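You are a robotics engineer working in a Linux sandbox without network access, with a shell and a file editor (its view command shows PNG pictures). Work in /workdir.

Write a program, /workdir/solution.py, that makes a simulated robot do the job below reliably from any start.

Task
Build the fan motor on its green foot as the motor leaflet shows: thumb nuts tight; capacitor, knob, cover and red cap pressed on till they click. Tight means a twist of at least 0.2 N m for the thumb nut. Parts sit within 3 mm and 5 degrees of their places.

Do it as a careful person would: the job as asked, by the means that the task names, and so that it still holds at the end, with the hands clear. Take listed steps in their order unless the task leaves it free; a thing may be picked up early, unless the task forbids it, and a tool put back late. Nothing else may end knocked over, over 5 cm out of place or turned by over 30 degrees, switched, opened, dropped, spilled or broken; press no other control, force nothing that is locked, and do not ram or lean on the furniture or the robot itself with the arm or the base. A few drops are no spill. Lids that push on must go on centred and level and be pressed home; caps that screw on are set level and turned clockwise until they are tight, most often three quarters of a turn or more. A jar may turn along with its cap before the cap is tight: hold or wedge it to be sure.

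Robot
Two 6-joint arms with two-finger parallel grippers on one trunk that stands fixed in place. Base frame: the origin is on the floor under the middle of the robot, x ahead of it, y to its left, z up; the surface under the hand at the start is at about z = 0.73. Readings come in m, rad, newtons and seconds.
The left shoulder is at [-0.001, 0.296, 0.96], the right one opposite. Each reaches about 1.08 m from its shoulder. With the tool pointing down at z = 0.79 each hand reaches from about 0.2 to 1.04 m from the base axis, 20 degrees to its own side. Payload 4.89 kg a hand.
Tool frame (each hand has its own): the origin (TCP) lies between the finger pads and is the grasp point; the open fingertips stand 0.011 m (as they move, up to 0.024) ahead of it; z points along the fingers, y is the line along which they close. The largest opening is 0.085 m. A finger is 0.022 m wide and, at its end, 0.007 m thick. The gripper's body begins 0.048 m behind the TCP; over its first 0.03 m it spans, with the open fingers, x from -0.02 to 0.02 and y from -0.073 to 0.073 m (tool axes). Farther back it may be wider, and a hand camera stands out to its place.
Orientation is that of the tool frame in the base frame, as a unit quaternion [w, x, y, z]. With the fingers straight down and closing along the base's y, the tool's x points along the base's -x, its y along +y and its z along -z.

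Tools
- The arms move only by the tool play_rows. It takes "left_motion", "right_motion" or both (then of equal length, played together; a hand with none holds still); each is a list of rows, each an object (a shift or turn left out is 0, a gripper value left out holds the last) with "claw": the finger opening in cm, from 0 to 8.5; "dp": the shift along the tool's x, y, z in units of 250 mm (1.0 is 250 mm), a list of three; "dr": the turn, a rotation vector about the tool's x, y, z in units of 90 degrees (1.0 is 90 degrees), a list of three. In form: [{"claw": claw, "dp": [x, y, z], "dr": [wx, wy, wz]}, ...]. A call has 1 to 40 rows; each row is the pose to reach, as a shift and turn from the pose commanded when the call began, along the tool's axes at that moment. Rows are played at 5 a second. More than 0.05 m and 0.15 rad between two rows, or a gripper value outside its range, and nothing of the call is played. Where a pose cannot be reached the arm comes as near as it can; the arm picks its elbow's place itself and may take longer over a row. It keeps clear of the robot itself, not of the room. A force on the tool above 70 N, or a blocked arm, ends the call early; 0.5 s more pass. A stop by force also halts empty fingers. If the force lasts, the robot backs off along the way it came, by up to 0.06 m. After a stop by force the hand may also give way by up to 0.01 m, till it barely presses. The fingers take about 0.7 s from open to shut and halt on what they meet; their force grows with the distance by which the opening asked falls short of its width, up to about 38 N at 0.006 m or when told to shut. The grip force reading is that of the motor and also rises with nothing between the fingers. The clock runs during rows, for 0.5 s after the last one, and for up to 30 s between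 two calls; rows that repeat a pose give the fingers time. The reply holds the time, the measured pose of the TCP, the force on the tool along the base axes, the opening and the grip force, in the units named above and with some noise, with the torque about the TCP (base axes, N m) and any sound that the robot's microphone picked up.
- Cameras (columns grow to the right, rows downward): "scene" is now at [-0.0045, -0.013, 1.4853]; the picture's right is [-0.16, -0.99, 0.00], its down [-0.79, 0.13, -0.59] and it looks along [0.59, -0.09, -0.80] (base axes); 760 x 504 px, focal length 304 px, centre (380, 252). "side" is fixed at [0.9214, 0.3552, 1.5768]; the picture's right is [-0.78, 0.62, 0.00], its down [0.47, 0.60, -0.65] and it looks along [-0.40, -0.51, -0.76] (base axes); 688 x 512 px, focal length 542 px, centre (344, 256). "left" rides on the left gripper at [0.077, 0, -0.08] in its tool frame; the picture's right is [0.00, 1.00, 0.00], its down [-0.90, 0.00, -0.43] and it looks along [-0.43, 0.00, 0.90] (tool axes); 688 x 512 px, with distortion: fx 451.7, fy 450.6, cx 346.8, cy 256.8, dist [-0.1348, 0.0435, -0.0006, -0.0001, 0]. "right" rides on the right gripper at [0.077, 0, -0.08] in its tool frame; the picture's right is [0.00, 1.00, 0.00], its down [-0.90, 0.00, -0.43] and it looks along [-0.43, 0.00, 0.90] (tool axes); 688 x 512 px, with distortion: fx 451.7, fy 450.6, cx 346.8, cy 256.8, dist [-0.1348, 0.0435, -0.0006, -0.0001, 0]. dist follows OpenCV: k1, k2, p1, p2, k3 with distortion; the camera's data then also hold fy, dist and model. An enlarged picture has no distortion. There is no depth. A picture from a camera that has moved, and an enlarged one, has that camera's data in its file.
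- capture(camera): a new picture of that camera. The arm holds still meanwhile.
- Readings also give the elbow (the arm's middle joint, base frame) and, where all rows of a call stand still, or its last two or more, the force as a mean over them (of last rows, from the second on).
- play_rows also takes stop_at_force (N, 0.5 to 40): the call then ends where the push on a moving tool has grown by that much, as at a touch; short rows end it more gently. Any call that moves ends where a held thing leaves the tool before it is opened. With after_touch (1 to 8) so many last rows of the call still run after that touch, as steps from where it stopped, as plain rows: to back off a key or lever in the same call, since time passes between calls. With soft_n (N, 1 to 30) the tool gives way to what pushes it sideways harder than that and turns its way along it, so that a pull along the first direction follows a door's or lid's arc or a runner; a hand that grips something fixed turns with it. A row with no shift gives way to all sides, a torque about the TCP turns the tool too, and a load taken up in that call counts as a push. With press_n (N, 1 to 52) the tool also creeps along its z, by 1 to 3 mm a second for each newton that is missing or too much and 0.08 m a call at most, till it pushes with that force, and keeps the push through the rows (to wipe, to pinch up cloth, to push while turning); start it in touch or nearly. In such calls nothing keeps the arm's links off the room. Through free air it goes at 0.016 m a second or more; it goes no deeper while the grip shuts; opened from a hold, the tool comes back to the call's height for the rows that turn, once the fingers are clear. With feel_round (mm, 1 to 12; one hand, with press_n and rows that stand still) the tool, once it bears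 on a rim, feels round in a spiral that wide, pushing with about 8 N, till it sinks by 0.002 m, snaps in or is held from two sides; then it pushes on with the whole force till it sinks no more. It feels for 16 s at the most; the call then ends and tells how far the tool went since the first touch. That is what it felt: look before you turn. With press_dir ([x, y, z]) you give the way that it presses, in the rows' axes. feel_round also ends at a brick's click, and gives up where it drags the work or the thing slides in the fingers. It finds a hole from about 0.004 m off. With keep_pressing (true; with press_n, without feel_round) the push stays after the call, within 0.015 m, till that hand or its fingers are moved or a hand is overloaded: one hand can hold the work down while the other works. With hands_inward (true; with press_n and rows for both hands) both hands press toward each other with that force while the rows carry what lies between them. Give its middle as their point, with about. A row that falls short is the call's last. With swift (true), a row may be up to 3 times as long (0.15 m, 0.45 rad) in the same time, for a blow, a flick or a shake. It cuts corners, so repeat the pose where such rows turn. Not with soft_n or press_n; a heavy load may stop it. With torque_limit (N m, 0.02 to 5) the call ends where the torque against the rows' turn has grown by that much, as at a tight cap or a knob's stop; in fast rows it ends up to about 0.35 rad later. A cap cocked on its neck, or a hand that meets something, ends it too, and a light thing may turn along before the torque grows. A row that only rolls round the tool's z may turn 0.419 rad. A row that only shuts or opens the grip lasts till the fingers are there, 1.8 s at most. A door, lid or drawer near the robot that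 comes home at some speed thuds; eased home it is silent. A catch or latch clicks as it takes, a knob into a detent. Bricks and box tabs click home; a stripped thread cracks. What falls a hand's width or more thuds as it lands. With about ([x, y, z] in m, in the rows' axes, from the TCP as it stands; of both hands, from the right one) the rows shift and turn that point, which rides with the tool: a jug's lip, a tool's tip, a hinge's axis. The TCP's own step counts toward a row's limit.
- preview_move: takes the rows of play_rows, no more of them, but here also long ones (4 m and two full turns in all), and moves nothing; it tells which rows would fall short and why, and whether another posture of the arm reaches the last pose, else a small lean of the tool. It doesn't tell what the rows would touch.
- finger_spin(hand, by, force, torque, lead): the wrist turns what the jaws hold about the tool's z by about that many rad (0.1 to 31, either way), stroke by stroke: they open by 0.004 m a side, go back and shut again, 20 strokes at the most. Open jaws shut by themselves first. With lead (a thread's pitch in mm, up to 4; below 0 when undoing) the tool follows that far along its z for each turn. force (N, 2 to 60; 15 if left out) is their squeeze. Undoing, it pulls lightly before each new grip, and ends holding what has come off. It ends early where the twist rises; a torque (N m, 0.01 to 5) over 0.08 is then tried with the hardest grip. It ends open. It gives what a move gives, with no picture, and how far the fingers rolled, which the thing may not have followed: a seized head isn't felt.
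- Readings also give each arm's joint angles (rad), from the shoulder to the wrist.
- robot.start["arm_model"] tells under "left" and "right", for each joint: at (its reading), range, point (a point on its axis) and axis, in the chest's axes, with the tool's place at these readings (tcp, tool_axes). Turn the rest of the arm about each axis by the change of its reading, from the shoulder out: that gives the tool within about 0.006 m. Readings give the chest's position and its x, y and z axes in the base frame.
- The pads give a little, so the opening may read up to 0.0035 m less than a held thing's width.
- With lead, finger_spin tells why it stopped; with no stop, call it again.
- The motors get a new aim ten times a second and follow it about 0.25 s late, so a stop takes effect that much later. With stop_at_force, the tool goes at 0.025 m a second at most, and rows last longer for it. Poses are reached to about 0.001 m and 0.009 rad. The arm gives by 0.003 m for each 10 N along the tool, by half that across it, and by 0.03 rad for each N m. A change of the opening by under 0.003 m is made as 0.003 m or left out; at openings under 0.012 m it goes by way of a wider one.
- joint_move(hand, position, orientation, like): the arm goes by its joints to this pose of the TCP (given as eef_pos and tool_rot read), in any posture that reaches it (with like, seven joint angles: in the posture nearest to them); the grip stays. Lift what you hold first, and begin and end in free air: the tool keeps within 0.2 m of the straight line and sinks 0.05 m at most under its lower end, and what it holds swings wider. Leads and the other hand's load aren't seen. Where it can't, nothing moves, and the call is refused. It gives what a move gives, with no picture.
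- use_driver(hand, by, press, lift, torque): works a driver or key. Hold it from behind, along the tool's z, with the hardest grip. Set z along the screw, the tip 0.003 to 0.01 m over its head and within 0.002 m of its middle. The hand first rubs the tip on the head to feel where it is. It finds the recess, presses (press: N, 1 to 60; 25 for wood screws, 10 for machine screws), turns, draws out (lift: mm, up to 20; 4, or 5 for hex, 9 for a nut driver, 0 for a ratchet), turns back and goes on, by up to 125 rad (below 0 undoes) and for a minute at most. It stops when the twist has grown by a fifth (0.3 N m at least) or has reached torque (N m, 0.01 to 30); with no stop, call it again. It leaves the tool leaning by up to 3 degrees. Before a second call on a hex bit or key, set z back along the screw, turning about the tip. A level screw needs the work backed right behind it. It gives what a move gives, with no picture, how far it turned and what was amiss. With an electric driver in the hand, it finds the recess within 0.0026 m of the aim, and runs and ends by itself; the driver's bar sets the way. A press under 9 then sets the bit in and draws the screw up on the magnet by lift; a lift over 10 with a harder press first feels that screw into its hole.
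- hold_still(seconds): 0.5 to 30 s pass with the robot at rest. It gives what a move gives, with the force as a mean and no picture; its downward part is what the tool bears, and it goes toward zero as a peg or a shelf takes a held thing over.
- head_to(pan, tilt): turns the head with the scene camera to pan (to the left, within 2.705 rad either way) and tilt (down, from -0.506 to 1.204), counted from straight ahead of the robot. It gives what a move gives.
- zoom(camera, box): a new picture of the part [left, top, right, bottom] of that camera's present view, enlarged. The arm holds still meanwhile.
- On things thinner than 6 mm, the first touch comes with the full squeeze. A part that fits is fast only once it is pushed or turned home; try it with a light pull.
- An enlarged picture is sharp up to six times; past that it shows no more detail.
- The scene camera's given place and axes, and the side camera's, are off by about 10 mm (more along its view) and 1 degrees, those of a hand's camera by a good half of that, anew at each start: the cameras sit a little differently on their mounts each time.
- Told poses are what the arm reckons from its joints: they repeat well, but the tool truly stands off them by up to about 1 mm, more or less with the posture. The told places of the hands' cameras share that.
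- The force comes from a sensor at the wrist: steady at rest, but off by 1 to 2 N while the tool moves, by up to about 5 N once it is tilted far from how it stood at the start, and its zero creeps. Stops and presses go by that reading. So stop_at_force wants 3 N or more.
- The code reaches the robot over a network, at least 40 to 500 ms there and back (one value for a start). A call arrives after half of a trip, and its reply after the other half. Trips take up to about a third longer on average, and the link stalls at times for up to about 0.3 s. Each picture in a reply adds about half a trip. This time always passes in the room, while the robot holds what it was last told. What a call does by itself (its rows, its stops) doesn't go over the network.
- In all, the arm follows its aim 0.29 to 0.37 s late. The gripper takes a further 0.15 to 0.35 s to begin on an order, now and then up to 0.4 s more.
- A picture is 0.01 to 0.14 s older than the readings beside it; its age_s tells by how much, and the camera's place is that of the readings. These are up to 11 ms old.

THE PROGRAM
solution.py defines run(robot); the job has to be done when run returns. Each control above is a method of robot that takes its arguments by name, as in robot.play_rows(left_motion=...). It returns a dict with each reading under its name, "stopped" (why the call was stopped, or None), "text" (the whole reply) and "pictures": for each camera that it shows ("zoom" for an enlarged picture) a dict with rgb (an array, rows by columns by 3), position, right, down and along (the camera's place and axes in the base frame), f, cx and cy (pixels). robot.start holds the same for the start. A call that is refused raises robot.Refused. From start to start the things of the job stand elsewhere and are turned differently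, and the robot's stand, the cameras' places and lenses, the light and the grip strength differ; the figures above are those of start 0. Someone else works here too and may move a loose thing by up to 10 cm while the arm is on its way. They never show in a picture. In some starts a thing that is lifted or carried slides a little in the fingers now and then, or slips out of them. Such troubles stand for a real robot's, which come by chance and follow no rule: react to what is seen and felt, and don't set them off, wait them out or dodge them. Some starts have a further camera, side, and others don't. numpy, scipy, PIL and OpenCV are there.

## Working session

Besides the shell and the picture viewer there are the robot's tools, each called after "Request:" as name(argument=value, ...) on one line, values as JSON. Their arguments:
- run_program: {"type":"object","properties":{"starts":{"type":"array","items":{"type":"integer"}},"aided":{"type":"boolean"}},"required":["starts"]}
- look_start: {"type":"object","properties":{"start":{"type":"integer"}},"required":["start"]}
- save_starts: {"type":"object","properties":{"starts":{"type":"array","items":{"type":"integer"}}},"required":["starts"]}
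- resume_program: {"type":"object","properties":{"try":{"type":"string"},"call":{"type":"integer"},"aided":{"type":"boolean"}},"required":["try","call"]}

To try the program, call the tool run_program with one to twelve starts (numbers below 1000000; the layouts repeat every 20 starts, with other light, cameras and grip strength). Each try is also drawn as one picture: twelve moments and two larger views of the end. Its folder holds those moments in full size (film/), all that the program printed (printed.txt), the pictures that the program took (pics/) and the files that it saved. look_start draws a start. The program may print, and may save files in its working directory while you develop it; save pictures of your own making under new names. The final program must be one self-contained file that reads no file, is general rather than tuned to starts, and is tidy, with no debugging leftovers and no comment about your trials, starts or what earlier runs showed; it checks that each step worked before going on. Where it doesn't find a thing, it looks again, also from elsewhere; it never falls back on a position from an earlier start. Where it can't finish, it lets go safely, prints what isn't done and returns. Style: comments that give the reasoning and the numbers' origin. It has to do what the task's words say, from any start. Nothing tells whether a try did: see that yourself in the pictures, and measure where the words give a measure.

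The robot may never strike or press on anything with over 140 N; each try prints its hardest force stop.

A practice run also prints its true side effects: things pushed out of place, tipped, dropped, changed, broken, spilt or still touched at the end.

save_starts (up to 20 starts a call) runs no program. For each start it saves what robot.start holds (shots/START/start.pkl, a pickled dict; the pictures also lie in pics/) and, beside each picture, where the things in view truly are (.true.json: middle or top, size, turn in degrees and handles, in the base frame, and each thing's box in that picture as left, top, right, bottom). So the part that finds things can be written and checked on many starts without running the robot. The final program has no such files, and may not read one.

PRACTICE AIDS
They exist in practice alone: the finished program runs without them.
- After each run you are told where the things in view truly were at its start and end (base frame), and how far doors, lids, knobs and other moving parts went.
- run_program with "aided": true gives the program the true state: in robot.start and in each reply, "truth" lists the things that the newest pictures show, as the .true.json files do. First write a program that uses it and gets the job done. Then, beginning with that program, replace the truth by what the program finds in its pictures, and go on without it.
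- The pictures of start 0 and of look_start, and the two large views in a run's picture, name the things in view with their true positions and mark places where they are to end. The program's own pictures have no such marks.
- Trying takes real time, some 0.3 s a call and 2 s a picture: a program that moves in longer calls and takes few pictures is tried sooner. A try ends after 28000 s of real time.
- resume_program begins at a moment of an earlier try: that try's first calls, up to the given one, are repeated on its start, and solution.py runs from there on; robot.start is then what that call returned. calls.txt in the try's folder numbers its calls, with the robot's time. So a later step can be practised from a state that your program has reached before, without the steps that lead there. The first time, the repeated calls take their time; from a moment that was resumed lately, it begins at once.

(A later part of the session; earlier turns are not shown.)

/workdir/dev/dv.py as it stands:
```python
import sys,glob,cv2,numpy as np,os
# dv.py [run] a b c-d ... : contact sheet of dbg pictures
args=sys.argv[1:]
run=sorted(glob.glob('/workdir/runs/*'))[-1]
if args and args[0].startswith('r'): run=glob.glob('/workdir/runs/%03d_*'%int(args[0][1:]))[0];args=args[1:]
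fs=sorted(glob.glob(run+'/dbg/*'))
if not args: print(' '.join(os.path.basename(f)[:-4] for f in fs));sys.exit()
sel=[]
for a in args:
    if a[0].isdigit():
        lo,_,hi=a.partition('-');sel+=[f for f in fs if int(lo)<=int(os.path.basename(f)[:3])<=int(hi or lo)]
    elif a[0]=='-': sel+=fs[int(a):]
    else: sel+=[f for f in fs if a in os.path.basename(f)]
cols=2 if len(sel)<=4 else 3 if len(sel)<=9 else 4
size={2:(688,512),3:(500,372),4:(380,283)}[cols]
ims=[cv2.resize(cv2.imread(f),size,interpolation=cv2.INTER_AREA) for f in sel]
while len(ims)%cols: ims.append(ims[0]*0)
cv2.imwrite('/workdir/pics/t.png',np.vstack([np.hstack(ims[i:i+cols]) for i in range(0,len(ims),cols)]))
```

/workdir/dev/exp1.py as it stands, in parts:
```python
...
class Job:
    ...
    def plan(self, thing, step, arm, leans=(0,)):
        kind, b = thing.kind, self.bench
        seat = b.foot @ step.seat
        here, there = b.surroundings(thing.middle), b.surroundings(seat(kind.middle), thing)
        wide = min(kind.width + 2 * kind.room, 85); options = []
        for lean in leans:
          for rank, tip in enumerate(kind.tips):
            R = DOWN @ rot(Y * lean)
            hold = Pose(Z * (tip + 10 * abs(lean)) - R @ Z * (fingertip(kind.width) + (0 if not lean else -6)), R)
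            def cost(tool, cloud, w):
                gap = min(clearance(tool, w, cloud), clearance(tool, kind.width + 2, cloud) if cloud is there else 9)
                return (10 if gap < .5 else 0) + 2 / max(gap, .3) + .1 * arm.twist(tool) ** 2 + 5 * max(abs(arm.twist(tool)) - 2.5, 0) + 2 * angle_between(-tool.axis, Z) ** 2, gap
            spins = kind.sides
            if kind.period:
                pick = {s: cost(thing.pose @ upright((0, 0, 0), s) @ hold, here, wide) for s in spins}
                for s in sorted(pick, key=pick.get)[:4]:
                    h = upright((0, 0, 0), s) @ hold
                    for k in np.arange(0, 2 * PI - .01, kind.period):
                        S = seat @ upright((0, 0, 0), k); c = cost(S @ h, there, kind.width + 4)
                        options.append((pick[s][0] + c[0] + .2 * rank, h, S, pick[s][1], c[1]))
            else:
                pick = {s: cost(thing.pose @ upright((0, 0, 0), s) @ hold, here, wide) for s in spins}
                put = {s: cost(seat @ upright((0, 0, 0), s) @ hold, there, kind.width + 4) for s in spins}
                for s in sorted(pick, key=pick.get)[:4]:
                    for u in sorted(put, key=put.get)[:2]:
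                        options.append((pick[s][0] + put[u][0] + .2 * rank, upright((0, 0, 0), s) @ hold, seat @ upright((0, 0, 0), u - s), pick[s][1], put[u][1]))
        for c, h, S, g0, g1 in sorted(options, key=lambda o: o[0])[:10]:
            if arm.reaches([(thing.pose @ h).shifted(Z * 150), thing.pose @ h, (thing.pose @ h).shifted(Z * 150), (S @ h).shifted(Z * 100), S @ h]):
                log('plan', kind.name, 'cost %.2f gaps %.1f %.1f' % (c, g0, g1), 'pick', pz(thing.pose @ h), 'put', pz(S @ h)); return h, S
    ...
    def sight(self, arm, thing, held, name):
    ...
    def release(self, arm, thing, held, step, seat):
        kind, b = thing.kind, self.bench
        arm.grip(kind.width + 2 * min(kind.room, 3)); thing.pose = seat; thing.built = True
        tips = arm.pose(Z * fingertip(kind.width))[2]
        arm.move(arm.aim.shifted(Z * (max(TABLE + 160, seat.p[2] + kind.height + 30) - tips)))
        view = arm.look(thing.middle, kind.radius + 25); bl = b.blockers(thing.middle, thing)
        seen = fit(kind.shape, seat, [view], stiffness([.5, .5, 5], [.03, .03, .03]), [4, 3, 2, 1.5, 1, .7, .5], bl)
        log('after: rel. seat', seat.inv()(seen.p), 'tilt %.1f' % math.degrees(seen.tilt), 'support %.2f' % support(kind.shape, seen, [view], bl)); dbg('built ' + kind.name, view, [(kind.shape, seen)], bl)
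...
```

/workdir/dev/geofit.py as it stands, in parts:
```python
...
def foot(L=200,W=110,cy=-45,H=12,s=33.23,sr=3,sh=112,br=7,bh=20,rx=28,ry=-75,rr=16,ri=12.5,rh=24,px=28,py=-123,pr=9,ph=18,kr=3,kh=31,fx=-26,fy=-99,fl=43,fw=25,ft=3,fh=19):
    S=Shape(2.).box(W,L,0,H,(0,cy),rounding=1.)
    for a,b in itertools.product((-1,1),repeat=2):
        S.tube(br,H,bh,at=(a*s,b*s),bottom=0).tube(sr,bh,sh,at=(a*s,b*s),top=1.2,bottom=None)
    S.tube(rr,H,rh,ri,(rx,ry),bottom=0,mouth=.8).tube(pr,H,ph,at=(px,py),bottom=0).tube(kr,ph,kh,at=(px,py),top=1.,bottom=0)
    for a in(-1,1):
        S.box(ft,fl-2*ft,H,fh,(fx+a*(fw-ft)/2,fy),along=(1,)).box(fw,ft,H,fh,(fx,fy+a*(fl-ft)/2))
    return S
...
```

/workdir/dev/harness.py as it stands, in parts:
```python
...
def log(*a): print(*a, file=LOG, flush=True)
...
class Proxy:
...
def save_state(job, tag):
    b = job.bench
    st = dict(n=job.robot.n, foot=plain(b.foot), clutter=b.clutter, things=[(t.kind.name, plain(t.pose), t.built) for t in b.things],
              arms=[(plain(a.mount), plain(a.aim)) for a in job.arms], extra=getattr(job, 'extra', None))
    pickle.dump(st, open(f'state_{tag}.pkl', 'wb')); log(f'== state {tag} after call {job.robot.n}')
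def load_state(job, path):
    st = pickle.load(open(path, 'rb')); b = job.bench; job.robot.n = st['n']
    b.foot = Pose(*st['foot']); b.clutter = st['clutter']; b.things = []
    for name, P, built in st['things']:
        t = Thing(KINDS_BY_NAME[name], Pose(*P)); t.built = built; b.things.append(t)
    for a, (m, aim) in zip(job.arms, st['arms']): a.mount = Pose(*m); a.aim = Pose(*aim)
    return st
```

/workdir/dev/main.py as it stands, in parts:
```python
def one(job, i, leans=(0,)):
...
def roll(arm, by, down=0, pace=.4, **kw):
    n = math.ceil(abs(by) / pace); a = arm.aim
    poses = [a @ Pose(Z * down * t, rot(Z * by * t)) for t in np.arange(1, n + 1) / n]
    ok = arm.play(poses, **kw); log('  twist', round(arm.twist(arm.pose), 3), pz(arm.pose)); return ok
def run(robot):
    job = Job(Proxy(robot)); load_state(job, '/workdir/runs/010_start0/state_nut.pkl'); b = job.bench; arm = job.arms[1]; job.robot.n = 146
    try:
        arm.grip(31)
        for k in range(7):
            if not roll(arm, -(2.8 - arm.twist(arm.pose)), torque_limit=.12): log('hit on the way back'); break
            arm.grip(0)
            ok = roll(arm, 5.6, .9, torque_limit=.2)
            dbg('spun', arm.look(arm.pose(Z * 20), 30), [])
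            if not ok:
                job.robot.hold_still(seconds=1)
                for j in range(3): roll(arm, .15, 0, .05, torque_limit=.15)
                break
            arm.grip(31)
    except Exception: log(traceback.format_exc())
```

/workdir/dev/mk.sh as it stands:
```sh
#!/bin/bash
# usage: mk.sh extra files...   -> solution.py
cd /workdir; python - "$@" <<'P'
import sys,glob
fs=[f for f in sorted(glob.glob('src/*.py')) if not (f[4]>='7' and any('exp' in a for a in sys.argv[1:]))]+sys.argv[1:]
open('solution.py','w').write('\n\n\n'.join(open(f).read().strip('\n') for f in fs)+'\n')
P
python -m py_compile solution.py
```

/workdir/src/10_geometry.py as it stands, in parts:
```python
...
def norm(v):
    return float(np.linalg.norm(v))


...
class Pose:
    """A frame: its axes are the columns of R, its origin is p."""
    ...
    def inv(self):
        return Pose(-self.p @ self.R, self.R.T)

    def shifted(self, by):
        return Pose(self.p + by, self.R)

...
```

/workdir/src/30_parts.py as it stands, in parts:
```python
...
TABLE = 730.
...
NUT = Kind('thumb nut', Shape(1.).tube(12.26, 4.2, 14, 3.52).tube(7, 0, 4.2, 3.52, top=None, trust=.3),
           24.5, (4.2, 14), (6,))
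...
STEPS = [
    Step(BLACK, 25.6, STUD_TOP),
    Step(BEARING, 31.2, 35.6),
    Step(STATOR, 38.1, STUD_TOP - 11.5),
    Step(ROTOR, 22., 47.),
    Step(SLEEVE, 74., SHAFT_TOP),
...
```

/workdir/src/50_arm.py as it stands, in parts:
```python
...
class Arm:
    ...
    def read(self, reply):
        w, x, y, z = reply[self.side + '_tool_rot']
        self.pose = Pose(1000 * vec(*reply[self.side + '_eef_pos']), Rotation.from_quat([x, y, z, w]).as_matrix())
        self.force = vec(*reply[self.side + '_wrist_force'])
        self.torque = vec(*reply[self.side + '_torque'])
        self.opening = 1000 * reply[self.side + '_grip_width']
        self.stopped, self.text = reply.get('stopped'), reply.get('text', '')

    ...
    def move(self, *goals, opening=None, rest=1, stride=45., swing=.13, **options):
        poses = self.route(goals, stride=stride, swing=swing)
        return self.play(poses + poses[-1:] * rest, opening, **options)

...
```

```bash
cd /workdir; python - <<'EOF'
s=open('/workdir/dev/main.py').read()
a=s.index('def run')
s=s[:a]+'''def run(robot):
    job = Job(Proxy(robot)); load_state(job, '/workdir/runs/010_start0/state_nut.pkl'); b = job.bench; arm = job.arms[1]; job.robot.n = 194; arm.aim = arm.pose
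    try:
        for j in range(10): roll(arm, .03, 0, .015)
        for j in range(4): roll(arm, .15, 0, .05)
        log(job.robot.hold_still(seconds=.5)['text'])
    except Exception: log(traceback.format_exc())
'''
open('/workdir/dev/main.py','w').write(s)
EOF
dev/mk.sh dev/harness.py dev/exp1.py dev/main.py; tail -2 runs/011_start0/calls.txt
```

```text
193 349.6 s play_rows
194 350.8 s play_rows
```

Request:
resume_program(try="runs/011_start0", call=194)

```text
start 0: the program ran to its end; ended at 370 s after 15 calls; force stops 0; side effects: motor nut0 is still touched; picture: runs/012_start0/film.png
truly, at the start (base frame, m): black end shield middle [0.391, 0.002, 0.742], turned -116.0 degrees; ball bearing middle [0.646, -0.306, 0.745], turned -15.0 degrees; wound stator middle [0.425, 0.189, 0.751], turned -97.0 degrees; rotor middle [0.662, -0.029, 0.792], turned 30.0 degrees; shaft sleeve middle [0.454, -0.495, 0.735], turned -92.0 degrees; ball bearing middle [0.689, -0.151, 0.735], turned -7.0 degrees; silver end shield middle [0.531, 0.122, 0.751], turned -5.0 degrees; dust collar middle [0.42, -0.166, 0.734], turned 48.0 degrees; fan wheel middle [0.664, 0.177, 0.74], turned -91.0 degrees; terminal block middle [0.74, -0.474, 0.738], turned -178.0 degrees; thumb nut middle [0.429, -0.088, 0.737], turned 128.0 degrees; thumb nut middle [0.363, -0.311, 0.737], turned -105.0 degrees; thumb nut middle [0.511, -0.289, 0.747], turned -77.0 degrees; thumb nut middle [0.831, -0.439, 0.737], turned 180.0 degrees; shaft cap middle [0.724, -0.425, 0.736], turned -126.0 degrees; capacitor middle [0.357, -0.246, 0.742], turned 67.0 degrees
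truly, at the end (base frame, m): black end shield middle [0.561, -0.06, 0.768], turned -90.0 degrees; wound stator middle [0.56, -0.059, 0.789], turned -90.0 degrees; rotor middle [0.56, -0.06, 0.814], turned 15.0 degrees; silver end shield middle [0.561, -0.06, 0.819], turned 0.0 degrees; dust collar middle [0.42, -0.166, 0.734], turned 48.0 degrees; fan wheel middle [0.664, 0.177, 0.74], turned -91.0 degrees; terminal block middle [0.74, -0.474, 0.738], turned -178.0 degrees; thumb nut middle [0.593, -0.027, 0.837], turned 63.0 degrees; thumb nut middle [0.363, -0.311, 0.737], turned -105.0 degrees; thumb nut middle [0.511, -0.289, 0.747], turned -77.0 degrees; thumb nut middle [0.831, -0.439, 0.737], turned 180.0 degrees; shaft cap middle [0.724, -0.425, 0.736], turned -126.0 degrees; capacitor middle [0.357, -0.246, 0.742], turned 67.0 degrees; terminal cover middle [0.385, -0.382, 0.741], turned 102.0 degrees; speed knob middle [0.592, -0.5, 0.738], turned 19.0 degrees; motor foot middle [0.56, -0.105, 0.786], turned -90.0 degrees
```

```bash
cd /workdir; cat $(ls -d runs/* | tail -1)/log.txt | grep -v zoom | cut -c1-260 | head -50
```

```text
#195 [189s +3.3] play_rows {} R n=2 claw=-1.00 t=352.0 p=[593.4 -27.  861.3] f=[-0.2, -0.2, 1.1] tq=[0.0, 0.02, 0.25] w=24.0 g=37.8
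  twist -1.422 [593.4 -27.  861.3] lean [-0.1   0.05] yaw -55.4
#196 [192s +3.1] play_rows {} R n=2 claw=-1.00 t=353.2 p=[593.4 -26.9 861.3] f=[-0.2, -0.1, 0.5] tq=[-0.01, 0.02, 0.26] w=24.4 g=38.3
  twist -1.453 [593.4 -26.9 861.3] lean [-0.1   0.05] yaw -57.2
#197 [195s +2.9] play_rows {} R n=2 claw=-1.00 t=354.4 p=[593.4 -26.9 861.3] f=[-0.7, -0.6, 1.1] tq=[-0.02, 0.02, 0.28] w=24.4 g=38.2
  twist -1.483 [593.4 -26.9 861.3] lean [-0.1   0.06] yaw -58.9
#198 [198s +3.7] play_rows {} R n=2 claw=-1.00 t=355.7 p=[593.4 -26.9 861.3] f=[0.3, -0.8, 1.0] tq=[0.06, 0.09, 0.34] w=24.4 g=37.8
  twist -1.513 [593.4 -26.9 861.3] lean [-0.1   0.06] yaw -60.7
#199 [202s +3.5] play_rows {} R n=2 claw=-1.00 t=357.1 p=[593.4 -26.9 861.3] f=[1.2, -0.2, 1.0] tq=[0.09, 0.12, 0.28] w=24.4 g=37.9
  twist -1.544 [593.4 -26.9 861.3] lean [0.02 0.26] yaw -62.5
#200 [206s +4.5] play_rows {} R n=2 claw=-1.00 t=358.3 p=[593.4 -26.9 861.3] f=[1.0, 0.4, 0.7] tq=[0.02, 0.11, 0.29] w=24.4 g=37.8
  twist -1.57 [593.4 -26.9 861.3] lean [0.02 0.26] yaw -64.0
#201 [210s +3.3] play_rows {} R n=2 claw=-1.00 t=359.6 p=[593.4 -26.8 861.3] f=[1.5, 0.0, 0.4] tq=[0.02, 0.08, 0.3] w=24.4 g=37.5
  twist -1.599 [593.4 -26.8 861.3] lean [0.03 0.25] yaw -65.7
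#202 [213s +2.9] play_rows {} R n=2 claw=-1.00 t=360.8 p=[593.4 -26.8 861.3] f=[1.0, 0.6, 0.5] tq=[-0.03, 0.15, 0.33] w=24.4 g=38.1
  twist -1.633 [593.4 -26.8 861.3] lean [0.03 0.25] yaw -67.6
#203 [216s +3.3] play_rows {} R n=2 claw=-1.00 t=362.0 p=[593.3 -26.8 861.3] f=[1.1, 0.1, 0.8] tq=[-0.03, 0.18, 0.34] w=24.4 g=38.2
  twist -1.661 [593.3 -26.8 861.3] lean [0.04 0.25] yaw -69.2
#204 [219s +3.0] play_rows {} R n=2 claw=-1.00 t=363.2 p=[593.3 -26.8 861.3] f=[1.9, 0.0, 0.3] tq=[0.07, 0.15, 0.33] w=24.4 g=37.7
  twist -1.69 [593.3 -26.8 861.3] lean [0.04 0.25] yaw -70.9
#205 [222s +3.5] play_rows {} R n=3 claw=-1.00 t=364.6 p=[593.4 -26.6 861.2] f=[-0.6, -0.5, 1.8] tq=[-0.01, 0.01, 0.26] w=24.8 g=37.7
  twist -1.84 [593.4 -26.6 861.2] lean [0.06 0.25] yaw -79.4
#206 [226s +3.3] play_rows {} R n=3 claw=-1.00 t=366.0 p=[593.4 -26.6 861.2] f=[0.5, 0.0, 0.6] tq=[0.01, 0.06, 0.22] w=24.8 g=37.5
  twist -1.994 [593.4 -26.6 861.2] lean [0.16 0.16] yaw -88.3
#207 [229s +3.2] play_rows {} R n=3 claw=-1.00 t=367.4 p=[593.5 -26.6 861.2] f=[0.4, 0.1, 1.0] tq=[-0.06, 0.06, 0.08] w=24.4 g=37.6
  twist -2.144 [593.5 -26.6 861.2] lean [0.17 0.15] yaw -96.9
#208 [232s +3.4] play_rows {} R n=3 claw=-1.00 t=368.9 p=[593.4 -26.8 861.2] f=[1.6, 2.3, 0.2] tq=[0.05, 0.08, 0.34] w=24.4 g=38.1
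  twist -2.289 [593.4 -26.8 861.2] lean [0.34 0.12] yaw -105.3
#209 [236s +3.2] hold_still {'seconds': 0.5}
time_s: 370.1
left_eef_pos: [0.4179, 0.5205, 1.1454]
left_tool_rot: [-0.001, -0.001, 1.0, -0.003]
left_wrist_force: [-0.2, 0.0, 0.0]
left_mean force: [-0.15, -0.1, -0.17]
left_torque: [0.02, 0.0, 0.0]
left_grip_width: 0.0316
left_grasp_force: 0.2
left_joint angles: [-0.646, -0.344, 0.0, 1.845, 1.496, 1.567, -0.644]
left_elbow: [-0.0501, 0.3281, 1.36]
right_eef_pos: [0.5934, -0.0268, 0.8612]
right_tool_rot: [-0.002, 0.796, 0.605, 0.0]
right_wrist_force: [1.8, 0.5, 0.1]
right_mean force: [0.8, 0.22, 0.43]
right_torque: [0.12, 0.27, 0.17]
right_grip_width: 0.0244
right_grasp_force: 37.3
right_joint angles: [0.429, 0.553, 0.0, 1.609, 2.162, 1.566, 2.272]
right_elbow: [0.2601, -0.3211, 1.3219]
chest position: [-0.0001, 0.0001, 0.9601]
chest axes: [[1.0, 0.0, 0.0], [0.0, 1.0, 0.0], [0.0, 0.0, 1.0]]
```

```bash
cd /workdir
python - <<'EOF'
import pickle,numpy as np
np.set_printoptions(precision=3,suppress=True)
s=pickle.load(open('/workdir/shots/0/start.pkl','rb'))
print(s['arm_model']['right'])
s=open('/workdir/dev/main.py').read()
a=s.index('def run')
s=s[:a]+'''def press(job, arm, held, rel):
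    b = job.bench
    for f in (12, 20, 32):
        ok = arm.move(arm.aim.shifted(-Z * 22), stop_at_force=f)
        log('  pressed', f, (b.foot @ rel).inv()((arm.pose @ held).p))
        if 'click' in arm.text: break
def run(robot):
    job = Job(Proxy(robot)); load_state(job, '/workdir/runs/010_start0/state_nut.pkl'); b = job.bench; arm = job.arms[1]; job.robot.n = 209; arm.aim = arm.pose
    try:
        nut = min((t for t in b.things if t.kind is NUT), key=lambda t: norm(t.middle - b.foot.p))
        job.release(arm, nut, None, STEPS[7], b.foot @ STEPS[7].seat)
        for i in range(11, 18):
            arm, thing, held, step, rel, up = one(job, i, (-.8, -.65, .65, .8) if i == 12 else (0,))
            if step.finish == 'click':
                press(job, arm, held, rel); job.sight(arm, thing, held, 'pressed ')
            job.release(arm, thing, held, step, b.foot @ rel)
        save_state(job, 'end')
    except Exception: log(traceback.format_exc())
'''
open('/workdir/dev/main.py','w').write(s)
s=open('/workdir/dev/exp1.py').read()
s=s.replace("(0 if not lean else -6)","(0 if not lean else -4)").replace("arm.move(arm.aim.shifted(Z * (max(TABLE + 160, seat.p[2] + kind.height + 30) - tips)))","arm.move(arm.aim @ Pose(-Z * 30), (arm.aim @ Pose(-Z * 30)).shifted(Z * (max(TABLE + 160, seat.p[2] + kind.height + 30) - tips - 25)))")
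open('/workdir/dev/exp1.py','w').write(s)
EOF
dev/mk.sh dev/harness.py dev/exp1.py dev/main.py; tail -2 runs/012_start0/calls.txt
```

```text
{'at': [-0.45955, -0.02566, 0.0, 1.83748, 1.8127, 1.5708, -0.45955], 'range': [[-2.96706, 2.96706], [-1.65806, 1.95477], [0.0, 0.0], [0.03491, 2.86234], [-1.15192, 4.76475], [-2.96706, 2.96706], [-3.05433, 3.05433]], 'point': [[0.06, -0.42, 0.0], [0.1212, -0.2963, 0.0], [0.1212, -0.2963, 0.0], [0.0534, -0.4089, 0.4249], [0.3946, -0.5777, 0.3313], [0.4509, -0.4639, 0.3313], [0.5406, -0.5083, 0.2314]], 'axis': [[0.0, 0.0, 1.0], [0.4435, 0.8963, 0.0], [0.0, 0.0, 0.0], [0.4435, 0.8963, 0.0], [-0.4435, -0.8963, 0.0], [-0.8963, 0.4435, -0.0009], [0.0008, -0.0004, -1.0]], 'slides': [False, False, False, False, False, False, False], 'tcp': [0.5407, -0.5083, 0.0893], 'tool_axes': [[-1.0, -0.0001, -0.0008], [-0.0001, 1.0, -0.0004], [0.0008, -0.0004, -1.0]]}
208 368.9 s play_rows
209 370.1 s hold_still
```

Request:
resume_program(try="runs/012_start0", call=209)

```text
start 0: the program ran to its end; ended at 558 s after 128 calls; force stops 0; side effects: none; picture: runs/013_start0/film.png
truly, at the start (base frame, m): black end shield middle [0.391, 0.002, 0.742], turned -116.0 degrees; ball bearing middle [0.646, -0.306, 0.745], turned -15.0 degrees; wound stator middle [0.425, 0.189, 0.751], turned -97.0 degrees; rotor middle [0.662, -0.029, 0.792], turned 30.0 degrees; shaft sleeve middle [0.454, -0.495, 0.735], turned -92.0 degrees; ball bearing middle [0.689, -0.151, 0.735], turned -7.0 degrees; silver end shield middle [0.531, 0.122, 0.751], turned -5.0 degrees; dust collar middle [0.42, -0.166, 0.734], turned 48.0 degrees; fan wheel middle [0.664, 0.177, 0.74], turned -91.0 degrees; terminal block middle [0.74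, -0.474, 0.738], turned -178.0 degrees; thumb nut middle [0.429, -0.088, 0.737], turned 128.0 degrees; thumb nut middle [0.363, -0.311, 0.737], turned -105.0 degrees; thumb nut middle [0.511, -0.289, 0.747], turned -77.0 degrees; thumb nut middle [0.831, -0.439, 0.737], turned 180.0 degrees; shaft cap middle [0.724, -0.425, 0.736], turned -126.0 degrees; capacitor middle [0.357, -0.246, 0.742], turned 67.0 degrees
truly, at the end (base frame, m): black end shield middle [0.561, -0.06, 0.768], turned -90.0 degrees; wound stator middle [0.56, -0.059, 0.789], turned -90.0 degrees; rotor middle [0.56, -0.06, 0.814], turned 15.0 degrees; silver end shield middle [0.561, -0.06, 0.819], turned 0.0 degrees; dust collar middle [0.56, -0.06, 0.844], turned 49.0 degrees; fan wheel middle [0.56, -0.064, 0.858], turned -91.0 degrees; terminal block middle [0.534, -0.158, 0.754], turned -91.0 degrees; thumb nut middle [0.363, -0.311, 0.737], turned -105.0 degrees; thumb nut middle [0.511, -0.289, 0.747], turned -77.0 degrees; thumb nut middle [0.831, -0.439, 0.737], turned 180.0 degrees; shaft cap middle [0.56, -0.06, 0.875], turned -81.0 degrees; capacitor middle [0.589, -0.134, 0.772], turned 126.0 degrees; terminal cover middle [0.534, -0.158, 0.757], turned -90.0 degrees; speed knob middle [0.592, -0.5, 0.738], turned 19.0 degrees; motor foot middle [0.56, -0.105, 0.786], turned -90.0 degrees; rotor block middle [0.655, 0.055, 0.745], turned -90.0 degrees
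```

```bash
cd /workdir; cat $(ls -d runs/* | tail -1)/log.txt | grep -v zoom | sed 's/; the commanded pose now lies on the row.s line, as far along as the tool got//; s/the force on the tool changed by as much as was asked/F/; s/play_rows //; s/tq=\[[^]]*\] //' | cut -c1-260
```

```text
#210 [48s +2.2] {} R n=2 claw=3.05 t=371.6 p=[593.5 -26.6 861.2] f=[0.8, 0.0, 0.4] w=30.4 g=0.1
#211 [49s +0.6] {} R n=3 claw=-1.00 t=373.1 p=[593.3 -26.7 919.3] f=[0.5, 0.0, -0.4] w=30.4 g=0.0
after: rel. seat [-0.51  0.3   0.78] tilt 1.2 support 0.75
== state 11 after call 212
#213 [51s +0.4] preview_move {}
       ok
plan knob cost 0.92 gaps 4.8 7.3 pick [ 591.7  -500.5   760.29] lean [-0.  0.] yaw -15.0 put [ 588.66 -182.72  781.31] lean [-0. -0.] yaw 44.8
#214 [53s +1.8] {} R n=16 claw=3.44 t=378.2 p=[ 587.8 -500.9  795.5] f=[0.8, 0.1, 0.4] w=34.3 g=0.0
seen [ 592.19 -500.49  729.99] lean [0.01 0.  ] yaw 0.0 moved [ 0.49  0.01 -0.01] support 0.69
#216 [54s +0.8] {} R n=2 claw=-1.00 t=379.8 p=[ 592.1 -501.   782. ] f=[-8.7, 2.0, 24.3] w=35.2 g=3.4
#217 [55s +0.8] {'stop_at_force': 6} R n=2 claw=-1.00 t=380.9 p=[ 592.8 -501.   781.5] f=[-1.3, 2.3, 4.1] w=34.3 g=0.0
       stopped in row 1 (right hand): F
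at grasp: err [ 0.61 -0.51 21.22] False
#218 [56s +1.0] {} R n=2 claw=0.00 t=382.8 p=[ 592.8 -501.5  781. ] f=[0.8, -0.2, 0.4] w=0.0 g=28.2
held y off 1.92 width 0.0
#219 [57s +0.6] {} R n=2 claw=-1.00 t=384.0 p=[ 592.4 -499.8  811.4] f=[0.5, -0.6, 0.3] w=0.0 g=27.5
#220 [58s +1.6] {} R n=11 claw=-1.00 t=387.0 p=[ 590.5 -180.8  820.4] f=[0.5, 0.6, 0.9] w=0.0 g=27.7
in hand: shift [0.45 0.07 0.05] turn [ 0.01 -0.03 -0.  ] support 0.05
foot: shift [-0.81  1.06  0.05] turn 0.12 support 0.75
#223 [61s +0.7] {} R n=2 claw=-1.00 t=389.0 p=[ 588.7 -179.6  817.2] f=[1.1, 0.2, 0.1] w=0.0 g=27.4
over entry: err [ 0.37  0.32 -0.59]
#224 [62s +1.0] {'stop_at_force': 6} R n=2 claw=-1.00 t=390.7 p=[ 588.1 -180.6  800.8] f=[0.9, -0.6, 0.2] w=0.0 g=27.9
down: ok True part rel. seat [-0.56 -0.18 -1.3 ] force [ 0.9 -0.6  0.2]
#225 [64s +1.8] {'stop_at_force': 12} R n=2 claw=-1.00 t=392.5 p=[ 588.4 -181.7  788.2] f=[0.1, 0.2, 1.5] w=0.0 g=27.9
       stopped in row 2 (right hand): F
  pressed 12 [ -1.44  -0.93 -13.89]
#226 [67s +2.6] {'stop_at_force': 20} R n=2 claw=-1.00 t=393.9 p=[ 588.3 -181.8  788.2] f=[0.1, 0.5, 1.8] w=0.0 g=27.9
       stopped in row 1 (right hand): F
  pressed 20 [ -1.58  -0.89 -13.89]
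#227 [70s +2.9] {'stop_at_force': 32} R n=2 claw=-1.00 t=395.5 p=[ 588.6 -181.8  788.2] f=[-0.4, 0.7, 4.7] w=0.0 g=27.1
       stopped in row 1 (right hand): F
  pressed 32 [ -1.35  -1.22 -13.9 ]
in hand: shift [0.15 0.   0.02] turn [ 0.01 -0.06  0.  ] support 0.06
#229 [74s +2.6] {} R n=2 claw=3.04 t=398.1 p=[ 588.6 -181.8  788.2] f=[0.6, 0.0, 0.4] w=30.7 g=0.1
#230 [74s +0.8] {} R n=5 claw=-1.00 t=399.9 p=[ 585.7 -177.7  918.5] f=[0.7, -0.4, 0.3] w=30.7 g=0.0
after: rel. seat [ 0.07 -0.07  2.13] tilt 0.2 support 0.10
== state 12 after call 231
#232 [81s +1.6] preview_move {}
       ok
plan capacitor cost 19.41 gaps -0.9 10.8 pick [ 378.44 -257.04  756.69] lean [23.14 38.28] yaw -19.8 put [ 577.79 -143.65  796.18] lean [ 32.36 -32.47] yaw 44.9
#233 [83s +1.4] {} R n=12 claw=3.51 t=408.0 p=[ 412.4 -274.7  797.3] f=[1.6, -3.4, -0.9] w=34.8 g=0.1
seen [ 333.1  -235.26  742.45] lean [35.29 83.03] yaw -0.0 moved [0.   0.34 0.15] support 0.83
#235 [84s +0.6] {} R n=2 claw=-1.00 t=409.6 p=[ 400.6 -269.9  780.9] f=[1.1, -3.3, -1.6] w=34.8 g=0.1
#236 [85s +1.2] {'stop_at_force': 6} R n=2 claw=-1.00 t=412.1 p=[ 380.9 -258.4  757.1] f=[2.0, -3.5, 0.1] w=34.8 g=0.1
       stopped in row 2 (right hand): F
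at grasp: err [ 2.42 -1.65  0.46] False
#237 [86s +0.9] {} R n=2 claw=0.00 t=413.7 p=[ 381.  -258.4  757.2] f=[2.6, -3.7, -0.6] w=24.4 g=37.8
held y off 0.44 width 24.400000000000002
#238 [87s +0.8] {} R n=2 claw=-1.00 t=414.9 p=[ 380.2 -257.5  787.4] f=[1.0, -3.4, -1.9] w=24.4 g=37.3
#239 [91s +3.7] {} R n=18 claw=-1.00 t=419.3 p=[ 580.2 -142.8  816.4] f=[4.7, 0.8, -0.8] w=24.4 g=37.7
in hand: shift [-0.28  0.43 -0.13] turn [-0.04 -0.71  0.41] support 0.80
foot: shift [ 0.03 -0.15  0.1 ] turn 0.21 support 0.69
#242 [97s +3.1] {} R n=2 claw=-1.00 t=421.5 p=[ 578.4 -144.6  814.2] f=[4.7, 0.9, -1.1] w=24.4 g=37.8
over entry: err [ 0.18 -0.66  0.25]
#243 [99s +2.6] {'stop_at_force': 6} R n=2 claw=-1.00 t=422.9 p=[ 578.1 -144.4  809. ] f=[4.0, 1.1, -1.5] w=24.4 g=37.6
       stopped in row 1 (right hand): F
down: ok False part rel. seat [-0.31 -0.11  9.89] force [ 4.   1.1 -1.5]
#244 [103s +3.4] {'stop_at_force': 12} R n=2 claw=-1.00 t=424.4 p=[ 578.2 -144.4  800.1] f=[5.6, 0.8, -10.4] w=24.4 g=37.6
       heard: snap | stopped in row 1 (right hand): F
  pressed 12 [-0.55 -0.13  0.91]
#245 [106s +3.4] {'stop_at_force': 20} R n=2 claw=-1.00 t=426.0 p=[ 578.3 -144.7  799.2] f=[3.1, 1.8, -1.8] w=24.4 g=38.2
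       stopped in row 1 (right hand): F
  pressed 20 [-0.08 -0.23  0.19]
#246 [110s +3.4] {'stop_at_force': 32} R n=2 claw=-1.00 t=427.7 p=[ 578.6 -144.3  799.1] f=[3.4, 3.8, -0.5] w=24.4 g=38.2
       stopped in row 1 (right hand): F
  pressed 32 [ 0.41 -0.52  0.1 ]
in hand: shift [ 0.13  0.23 -0.69] turn [-0.05  1.19  0.49] support 0.53
#248 [113s +2.5] {} R n=2 claw=3.11 t=429.6 p=[ 578.6 -144.9  798.2] f=[4.8, 0.9, -1.0] w=31.2 g=0.0
#249 [114s +0.7] {} R n=4 claw=-1.00 t=431.2 p=[ 561.5 -156.5  903.7] f=[4.7, 0.5, -1.5] w=31.2 g=0.1
after: rel. seat [-0.2  -0.15 -0.41] tilt 1.4 support 0.81
== state 13 after call 250
#251 [116s +0.3] preview_move {}
       ok
plan terminal block cost 1.40 gaps 5.1 2.4 pick [ 740.   -474.    762.58] lean [-0.  0.] yaw 2.0 put [ 534.19 -157.65  778.76] lean [-0. -0.] yaw 90.1
#252 [117s +1.2] {} R n=10 claw=2.81 t=434.7 p=[ 737.9 -476.6  809.9] f=[0.1, 0.1, 0.6] w=28.3 g=0.0
seen [ 740.38 -473.56  730.12] lean [-0.   -0.04] yaw 1.8 moved [0.38 0.44 0.12] support 0.86
#254 [118s +0.6] {} R n=2 claw=-1.00 t=436.3 p=[ 740.8 -474.9  773.6] f=[0.5, 0.2, 0.3] w=28.3 g=0.0
#255 [119s +0.7] {'stop_at_force': 6} R n=2 claw=-1.00 t=437.7 p=[ 741.3 -473.7  762.6] f=[1.3, -0.5, 0.2] w=28.3 g=0.0
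at grasp: err [ 0.94 -0.15 -0.1 ] True
#256 [120s +1.0] {} R n=2 claw=0.00 t=439.6 p=[ 741.2 -473.7  762.6] f=[1.1, -0.4, 0.3] w=18.0 g=37.7
held y off 0.14 width 18.0
#257 [121s +0.8] {} R n=2 claw=-1.00 t=440.8 p=[ 740.8 -472.4  792.3] f=[0.7, -0.1, 0.2] w=18.0 g=37.5
#258 [123s +2.6] {} R n=15 claw=-1.00 t=444.6 p=[ 536.6 -156.5  791.9] f=[0.5, -0.2, 0.0] w=18.0 g=37.8
in hand: shift [-0.21 -0.14 -0.37] turn [-0.19 -0.24 -0.26] support 0.77
foot: shift [0.53 0.32 0.02] turn -0.24 support 0.71
#261 [127s +0.9] {} R n=2 claw=-1.00 t=446.7 p=[ 534.5 -156.7  786.4] f=[0.7, -0.1, -0.4] w=18.0 g=37.4
over entry: err [ 0.41 -0.25 -0.71]
#262 [129s +2.0] {'stop_at_force': 6} R n=2 claw=-1.00 t=448.2 p=[ 534.5 -156.6  778.5] f=[0.8, 0.0, 1.0] w=18.0 g=37.9
       stopped in row 2 (right hand): F
down: ok False part rel. seat [-0.19 -0.42  0.2 ] force [0.8 0.  1. ]
#263 [130s +1.8] {} R n=2 claw=2.41 t=449.9 p=[ 534.5 -156.6  778.5] f=[0.7, 0.0, 0.6] w=24.0 g=0.1
#264 [131s +0.8] {} R n=5 claw=-1.00 t=451.7 p=[ 532.4 -151.9  918.9] f=[0.6, -0.2, 0.3] w=24.0 g=0.0
after: rel. seat [-0.33 -0.23 -0.03] tilt 0.6 support 0.83
== state 14 after call 265
#266 [133s +0.4] preview_move {}
       ok
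plan cover cost 1.14 gaps 5.8 6.6 pick [ 385.   -382.2   766.65] lean [-0.  0.] yaw -78.0 put [ 534.3  -157.22  782.85] lean [-0. -0.] yaw 89.9
#267 [136s +2.6] {} R n=22 claw=4.26 t=457.7 p=[ 389.5 -368.8  809.5] f=[0.6, 0.5, 0.9] w=42.8 g=0.1
#268 [136s +0.9] {} R n=2 claw=4.26 t=459.0 p=[ 383.2 -377.7  804.6] f=[0.6, -0.2, -0.3] w=42.8 g=0.1
seen [ 384.87 -382.53  730.28] lean [-0.08 -0.03] yaw 101.7 moved [-0.13 -0.33  0.28] support 0.89
#270 [138s +0.7] {} R n=2 claw=-1.00 t=460.5 p=[ 385.4 -384.1  777.7] f=[1.0, 0.5, 0.5] w=42.8 g=0.1
#271 [139s +0.7] {'stop_at_force': 6} R n=2 claw=-1.00 t=462.0 p=[ 384.6 -383.   767.3] f=[0.5, -0.6, 0.4] w=42.8 g=0.1
at grasp: err [-0.25 -0.53  0.37] True
#272 [140s +1.0] {} R n=2 claw=0.00 t=463.6 p=[ 384.7 -383.1  767.4] f=[0.5, 0.3, 0.2] w=32.4 g=38.4
held y off 0.33 width 32.4
#273 [141s +1.0] {} R n=2 claw=-1.00 t=464.8 p=[ 384.6 -381.9  796.9] f=[1.0, -0.2, 0.2] w=32.4 g=37.8
#274 [145s +4.3] {} R n=23 claw=-1.00 t=470.3 p=[ 529.9 -164.4  830.4] f=[1.0, -0.4, 0.1] w=32.4 g=37.9
#275 [146s +1.1] {} R n=3 claw=-1.00 t=471.7 p=[ 537.  -155.   806.7] f=[0.7, 0.2, 0.0] w=32.4 g=37.9
in hand: shift [-0.47  0.04 -0.56] turn [ 0.06 -0.34 -0.07] support 0.88
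foot: shift [ 0.12 -0.05 -0.02] turn 0.22 support 0.77
#278 [150s +0.9] {} R n=2 claw=-1.00 t=473.7 p=[ 534.4 -157.9  801.5] f=[1.0, 0.2, 0.5] w=32.4 g=38.1
over entry: err [-0.42 -0.86 -0.23]
#279 [152s +2.1] {'stop_at_force': 6} R n=2 claw=-1.00 t=475.4 p=[ 535.5 -158.   788.1] f=[0.3, 0.4, 1.0] w=32.4 g=37.7
       stopped in row 2 (right hand): F
down: ok False part rel. seat [0.78 0.59 5.37] force [0.3 0.4 1. ]
#280 [154s +2.7] {'stop_at_force': 12} R n=2 claw=-1.00 t=476.6 p=[ 535.4 -158.   788. ] f=[-0.9, 0.4, 2.7] w=32.4 g=37.6
       stopped in row 1 (right hand): F
  pressed 12 [0.78 0.49 5.27]
#281 [157s +3.0] {'stop_at_force': 20} R n=2 claw=-1.00 t=478.0 p=[ 535.5 -157.9  787.6] f=[0.2, 1.1, 0.2] w=32.4 g=37.7
       stopped in row 1 (right hand): F
  pressed 20 [0.73 0.64 4.87]
#282 [161s +3.7] {'stop_at_force': 32} R n=2 claw=-1.00 t=479.8 p=[ 534.4 -157.2  782.9] f=[-1.6, 1.1, 0.6] w=32.4 g=37.9
       heard: snap | stopped in row 2 (right hand): F
  pressed 32 [-0.12 -0.61  0.17]
in hand: shift [ 0.01  0.11 -0.44] turn [ 0.15 -0.07  0.09] support 0.87
#284 [165s +2.2] {} R n=2 claw=3.86 t=481.8 p=[ 535.5 -157.4  782.7] f=[1.2, -0.3, 0.7] w=38.4 g=0.1
#285 [165s +0.9] {} R n=5 claw=-1.00 t=483.6 p=[ 533.  -152.9  918.7] f=[0.5, 0.0, 0.0] w=38.4 g=0.0
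after: rel. seat [ 0.42 -0.46  0.25] tilt 0.7 support 0.92
== state 15 after call 286
#287 [167s +0.5] preview_move {}
       ok
plan collar cost 1.17 gaps 3.1 3.9 pick [ 420.   -166.    755.87] lean [-0.  0.] yaw 15.0 put [560.88 -59.02 866.04] lean [-0. -0.] yaw 15.1
#288 [169s +1.8] {} R n=12 claw=4.02 t=487.7 p=[ 422.5 -162.9  782.7] f=[1.4, 0.3, 0.4] w=41.3 g=0.0
seen [ 420.69 -165.71  730.19] lean [ 0.01 -0.11] yaw -0.0 moved [0.69 0.29 0.19] support 0.89
#290 [171s +0.7] {} R n=2 claw=-1.00 t=489.2 p=[ 420.9 -166.6  765.1] f=[0.9, 0.4, 0.3] w=41.3 g=0.2
#291 [171s +0.7] {'stop_at_force': 6} R n=2 claw=-1.00 t=490.7 p=[ 420.8 -166.   755.7] f=[0.8, -0.3, 0.3] w=41.3 g=0.1
at grasp: err [ 0.16 -0.29 -0.36] True
#292 [172s +1.2] {} R n=2 claw=0.00 t=492.5 p=[ 420.8 -166.   755.8] f=[0.9, -0.2, 0.7] w=30.0 g=38.1
held y off 0.37 width 30.0
#293 [173s +1.0] {} R n=2 claw=-1.00 t=493.7 p=[ 420.2 -164.9  786.2] f=[0.5, 0.5, -0.4] w=30.0 g=38.0
#294 [175s +1.6] {} R n=8 claw=-1.00 t=496.2 p=[563.6 -54.1 907.3] f=[0.5, 0.2, 1.0] w=30.0 g=37.8
in hand: shift [-0.09  0.17  0.01] turn [ 0.03 -0.51  0.  ] support 0.75
foot: shift [-0.13 -1.24  0.01] turn -0.15 support 0.69
#297 [178s +1.0] {} R n=2 claw=-1.00 t=498.2 p=[560.6 -60.1 905.5] f=[0.9, 0.0, -0.2] w=30.0 g=37.8
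over entry: err [-0.39  0.23 -0.3 ]
#298 [183s +5.1] {'stop_at_force': 6} R n=2 claw=-1.00 t=500.9 p=[561.3 -61.7 866.2] f=[0.4, 0.9, 0.4] w=30.0 g=37.9
       stopped in row 2 (right hand): F
down: ok False part rel. seat [ 0.17 -1.37  0.4 ] force [0.4 0.9 0.4]
#299 [185s +2.1] {} R n=2 claw=3.62 t=502.6 p=[561.3 -61.7 866.2] f=[0.5, 0.3, -0.1] w=36.7 g=0.0
#300 [186s +0.7] {} R n=3 claw=-1.00 t=504.0 p=[561.2 -60.4 918.8] f=[0.9, 0.2, -0.1] w=36.7 g=0.1
after: rel. seat [-0.02  0.3   0.28] tilt 0.7 support 0.83
== state 16 after call 301
#302 [189s +1.5] {} R n=13 claw=-1.00 t=507.9 p=[ 408.7 -501.7 1164.4] f=[0.7, 0.5, -0.1] w=36.7 g=0.0
#303 [189s +0.3] preview_move {}
       ok
plan fan cost 1.05 gaps 2.6 7.2 pick [664.8  180.4  770.19] lean [-0.  0.] yaw -22.2 put [560.75 -60.26 888.38] lean [-0. -0.] yaw -21.1
#304 [191s +1.6] {} L n=14 claw=3.60 t=511.9 p=[663.  179.5 795.4] f=[-0.5, 0.2, -0.1] w=36.4 g=0.1
seen [664.82 180.82 729.94] lean [-0.11 -0.08] yaw 52.8 moved [ 0.02  0.42 -0.06] support 0.69
#306 [193s +0.6] {} L n=2 claw=-1.00 t=513.5 p=[664.5 181.1 776.5] f=[-0.3, -0.5, 0.1] w=36.4 g=0.1
#307 [193s +0.5] {'stop_at_force': 6} L n=2 claw=-1.00 t=514.8 p=[664.7 180.9 770.6] f=[0.1, -0.2, 0.2] w=36.4 g=0.1
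at grasp: err [-0.06  0.    0.47] True
#308 [194s +0.9] {} L n=2 claw=0.00 t=516.4 p=[664.7 180.9 770.7] f=[0.0, -0.3, 0.3] w=25.6 g=37.9
held y off -0.09 width 25.6
#309 [195s +0.8] {} L n=2 claw=-1.00 t=517.6 p=[664.5 180.9 800.8] f=[-0.3, -0.5, -1.2] w=25.6 g=37.8
#310 [197s +1.8] {} L n=10 claw=-1.00 t=520.4 p=[558.6 -60.8 924.5] f=[0.0, -0.6, -0.1] w=25.6 g=37.4
in hand: shift [-0.23  0.89  0.3 ] turn [0.02 0.03 0.32] support 0.62
foot: shift [ 0.19 -0.04 -0.01] turn 0.03 support 0.48
#313 [201s +1.3] {} L n=2 claw=-1.00 t=522.7 p=[560.8 -61.1 921.1] f=[-0.4, -0.3, -0.1] w=25.6 g=37.5
over entry: err [ 0.52  0.04 -0.13]
#314 [206s +5.0] {'stop_at_force': 6} L n=2 claw=-1.00 t=525.1 p=[560.6 -60.9 888.7] f=[-1.0, 0.5, 3.5] w=25.6 g=37.2
down: ok True part rel. seat [ 0.38 -0.08 -0.53] force [-1.   0.5  3.5]
#315 [210s +4.6] {} L n=2 claw=3.20 t=526.7 p=[560.5 -61.4 886.7] f=[-0.2, -1.1, 0.1] w=32.4 g=0.2
#316 [212s +2.2] {} L n=3 claw=-1.00 t=528.2 p=[560.3 -60.9 927.8] f=[-0.2, -0.7, -0.5] w=32.4 g=0.1
after: rel. seat [ 0.49  0.28 -0.19] tilt 0.3 support 0.61
== state 17 after call 317
#318 [216s +2.0] {} L n=16 claw=-1.00 t=532.6 p=[ 417.7  520.3 1144.5] f=[0.1, -0.8, 0.0] w=32.4 g=0.0
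#319 [216s +0.2] preview_move {}
       ok
plan red cap cost 1.39 gaps 3.2 2.6 pick [ 724.5  -425.4   756.92] lean [-0.  0.] yaw -15.0 put [560.94 -60.3  895.1 ] lean [-0. -0.] yaw 30.0
#320 [217s +1.4] {} R n=12 claw=3.21 t=536.2 p=[ 721.2 -427.2  805.9] f=[0.2, 0.0, -0.2] w=32.9 g=0.0
seen [ 725.   -425.45  730.02] lean [-0.01  0.  ] yaw -0.0 moved [ 0.5  -0.05  0.02] support 0.85
#322 [219s +0.6] {} R n=2 claw=-1.00 t=537.8 p=[ 725.1 -427.1  769.9] f=[0.8, 0.3, -0.3] w=32.9 g=0.1
#323 [220s +0.7] {'stop_at_force': 6} R n=2 claw=-1.00 t=539.4 p=[ 725.7 -426.2  756.6] f=[0.8, 0.0, 0.2] w=32.9 g=0.0
at grasp: err [ 0.7  -0.75 -0.34] True
#324 [221s +1.2] {} R n=2 claw=0.00 t=541.0 p=[ 725.7 -426.2  756.7] f=[0.8, 0.3, 0.3] w=21.6 g=37.6
held y off 0.50 width 21.6
#325 [222s +1.1] {} R n=2 claw=-1.00 t=542.2 p=[ 724.6 -424.8  786.5] f=[1.7, 0.1, 0.0] w=21.6 g=38.3
#326 [225s +2.8] {} R n=13 claw=-1.00 t=545.7 p=[564.1 -54.6 910.1] f=[0.9, -0.2, 0.3] w=21.6 g=38.1
in hand: shift [-0.48  0.42 -0.02] turn [-0.02  0.13  0.  ] support 0.72
foot: shift [ 1.04  0.03 -0.01] turn -0.37 support 0.51
#329 [228s +1.0] {} R n=2 claw=-1.00 t=547.7 p=[562.1 -60.3 907.6] f=[1.6, 0.2, 0.7] w=21.6 g=37.8
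over entry: err [-0.39  0.21  0.77]
#330 [231s +2.7] {'stop_at_force': 6} R n=2 claw=-1.00 t=549.3 p=[563.  -61.1 896.5] f=[0.9, 0.7, 2.2] w=21.6 g=37.7
       stopped in row 2 (right hand): F
down: ok False part rel. seat [-0.02 -0.66  1.67] force [0.9 0.7 2.2]
#331 [234s +3.5] {'stop_at_force': 12} R n=2 claw=-1.00 t=550.7 p=[563.5 -60.3 895. ] f=[1.6, 0.8, 0.3] w=21.6 g=37.9
       heard: snap | stopped in row 1 (right hand): F
  pressed 12 [ 0.97 -0.54  0.17]
#332 [238s +3.8] {'stop_at_force': 20} R n=2 claw=-1.00 t=552.1 p=[563.6 -61.2 894.5] f=[0.5, 1.6, 0.6] w=21.6 g=38.2
       stopped in row 1 (right hand): F
  pressed 20 [ 0.39 -1.18 -0.33]
#333 [243s +5.1] {'stop_at_force': 32} R n=2 claw=-1.00 t=553.9 p=[564.  -60.4 892.4] f=[-1.7, 1.6, 0.2] w=21.6 g=37.7
       stopped in row 2 (right hand): F
  pressed 32 [ 1.42 -0.88 -2.43]
in hand: shift [-1.12  0.05 -0.27] turn [ 0.   -0.23 -0.  ] support 0.56
#335 [248s +3.7] {} R n=2 claw=2.81 t=555.9 p=[564.9 -60.7 892.3] f=[0.8, 0.7, 0.1] w=28.1 g=0.0
#336 [249s +0.7] {} R n=3 claw=-1.00 t=557.3 p=[563.8 -60.6 939.7] f=[1.4, 0.3, -0.2] w=28.1 g=0.1
after: rel. seat [ 0.17  0.86 -1.88] tilt 1.3 support 0.71
== state end after call 337
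```

```bash
cd /workdir; python dev/dv.py; python dev/dv.py pick_knob held_capacitor 9 built_red
```

```text
001_built_thumb_nut 002_pick_knob 003_held_knob 004_foot 005_pressed_knob 006_built_knob 007_pick_capacitor 008_held_capacitor 009_foot 010_pressed_capacitor 011_built_capacitor 012_pick_terminal_block 013_held_terminal_block 014_foot 015_built_terminal_block 016_pick_cover 017_held_cover 018_foot 019_pressed_cover 020_built_cover 021_pick_collar 022_held_collar 023_foot 024_built_collar 025_pick_fan 026_held_fan 027_foot 028_built_fan 029_pick_red_cap 030_held_red_cap 031_foot 032_pressed_red_cap 033_built_red_cap
```

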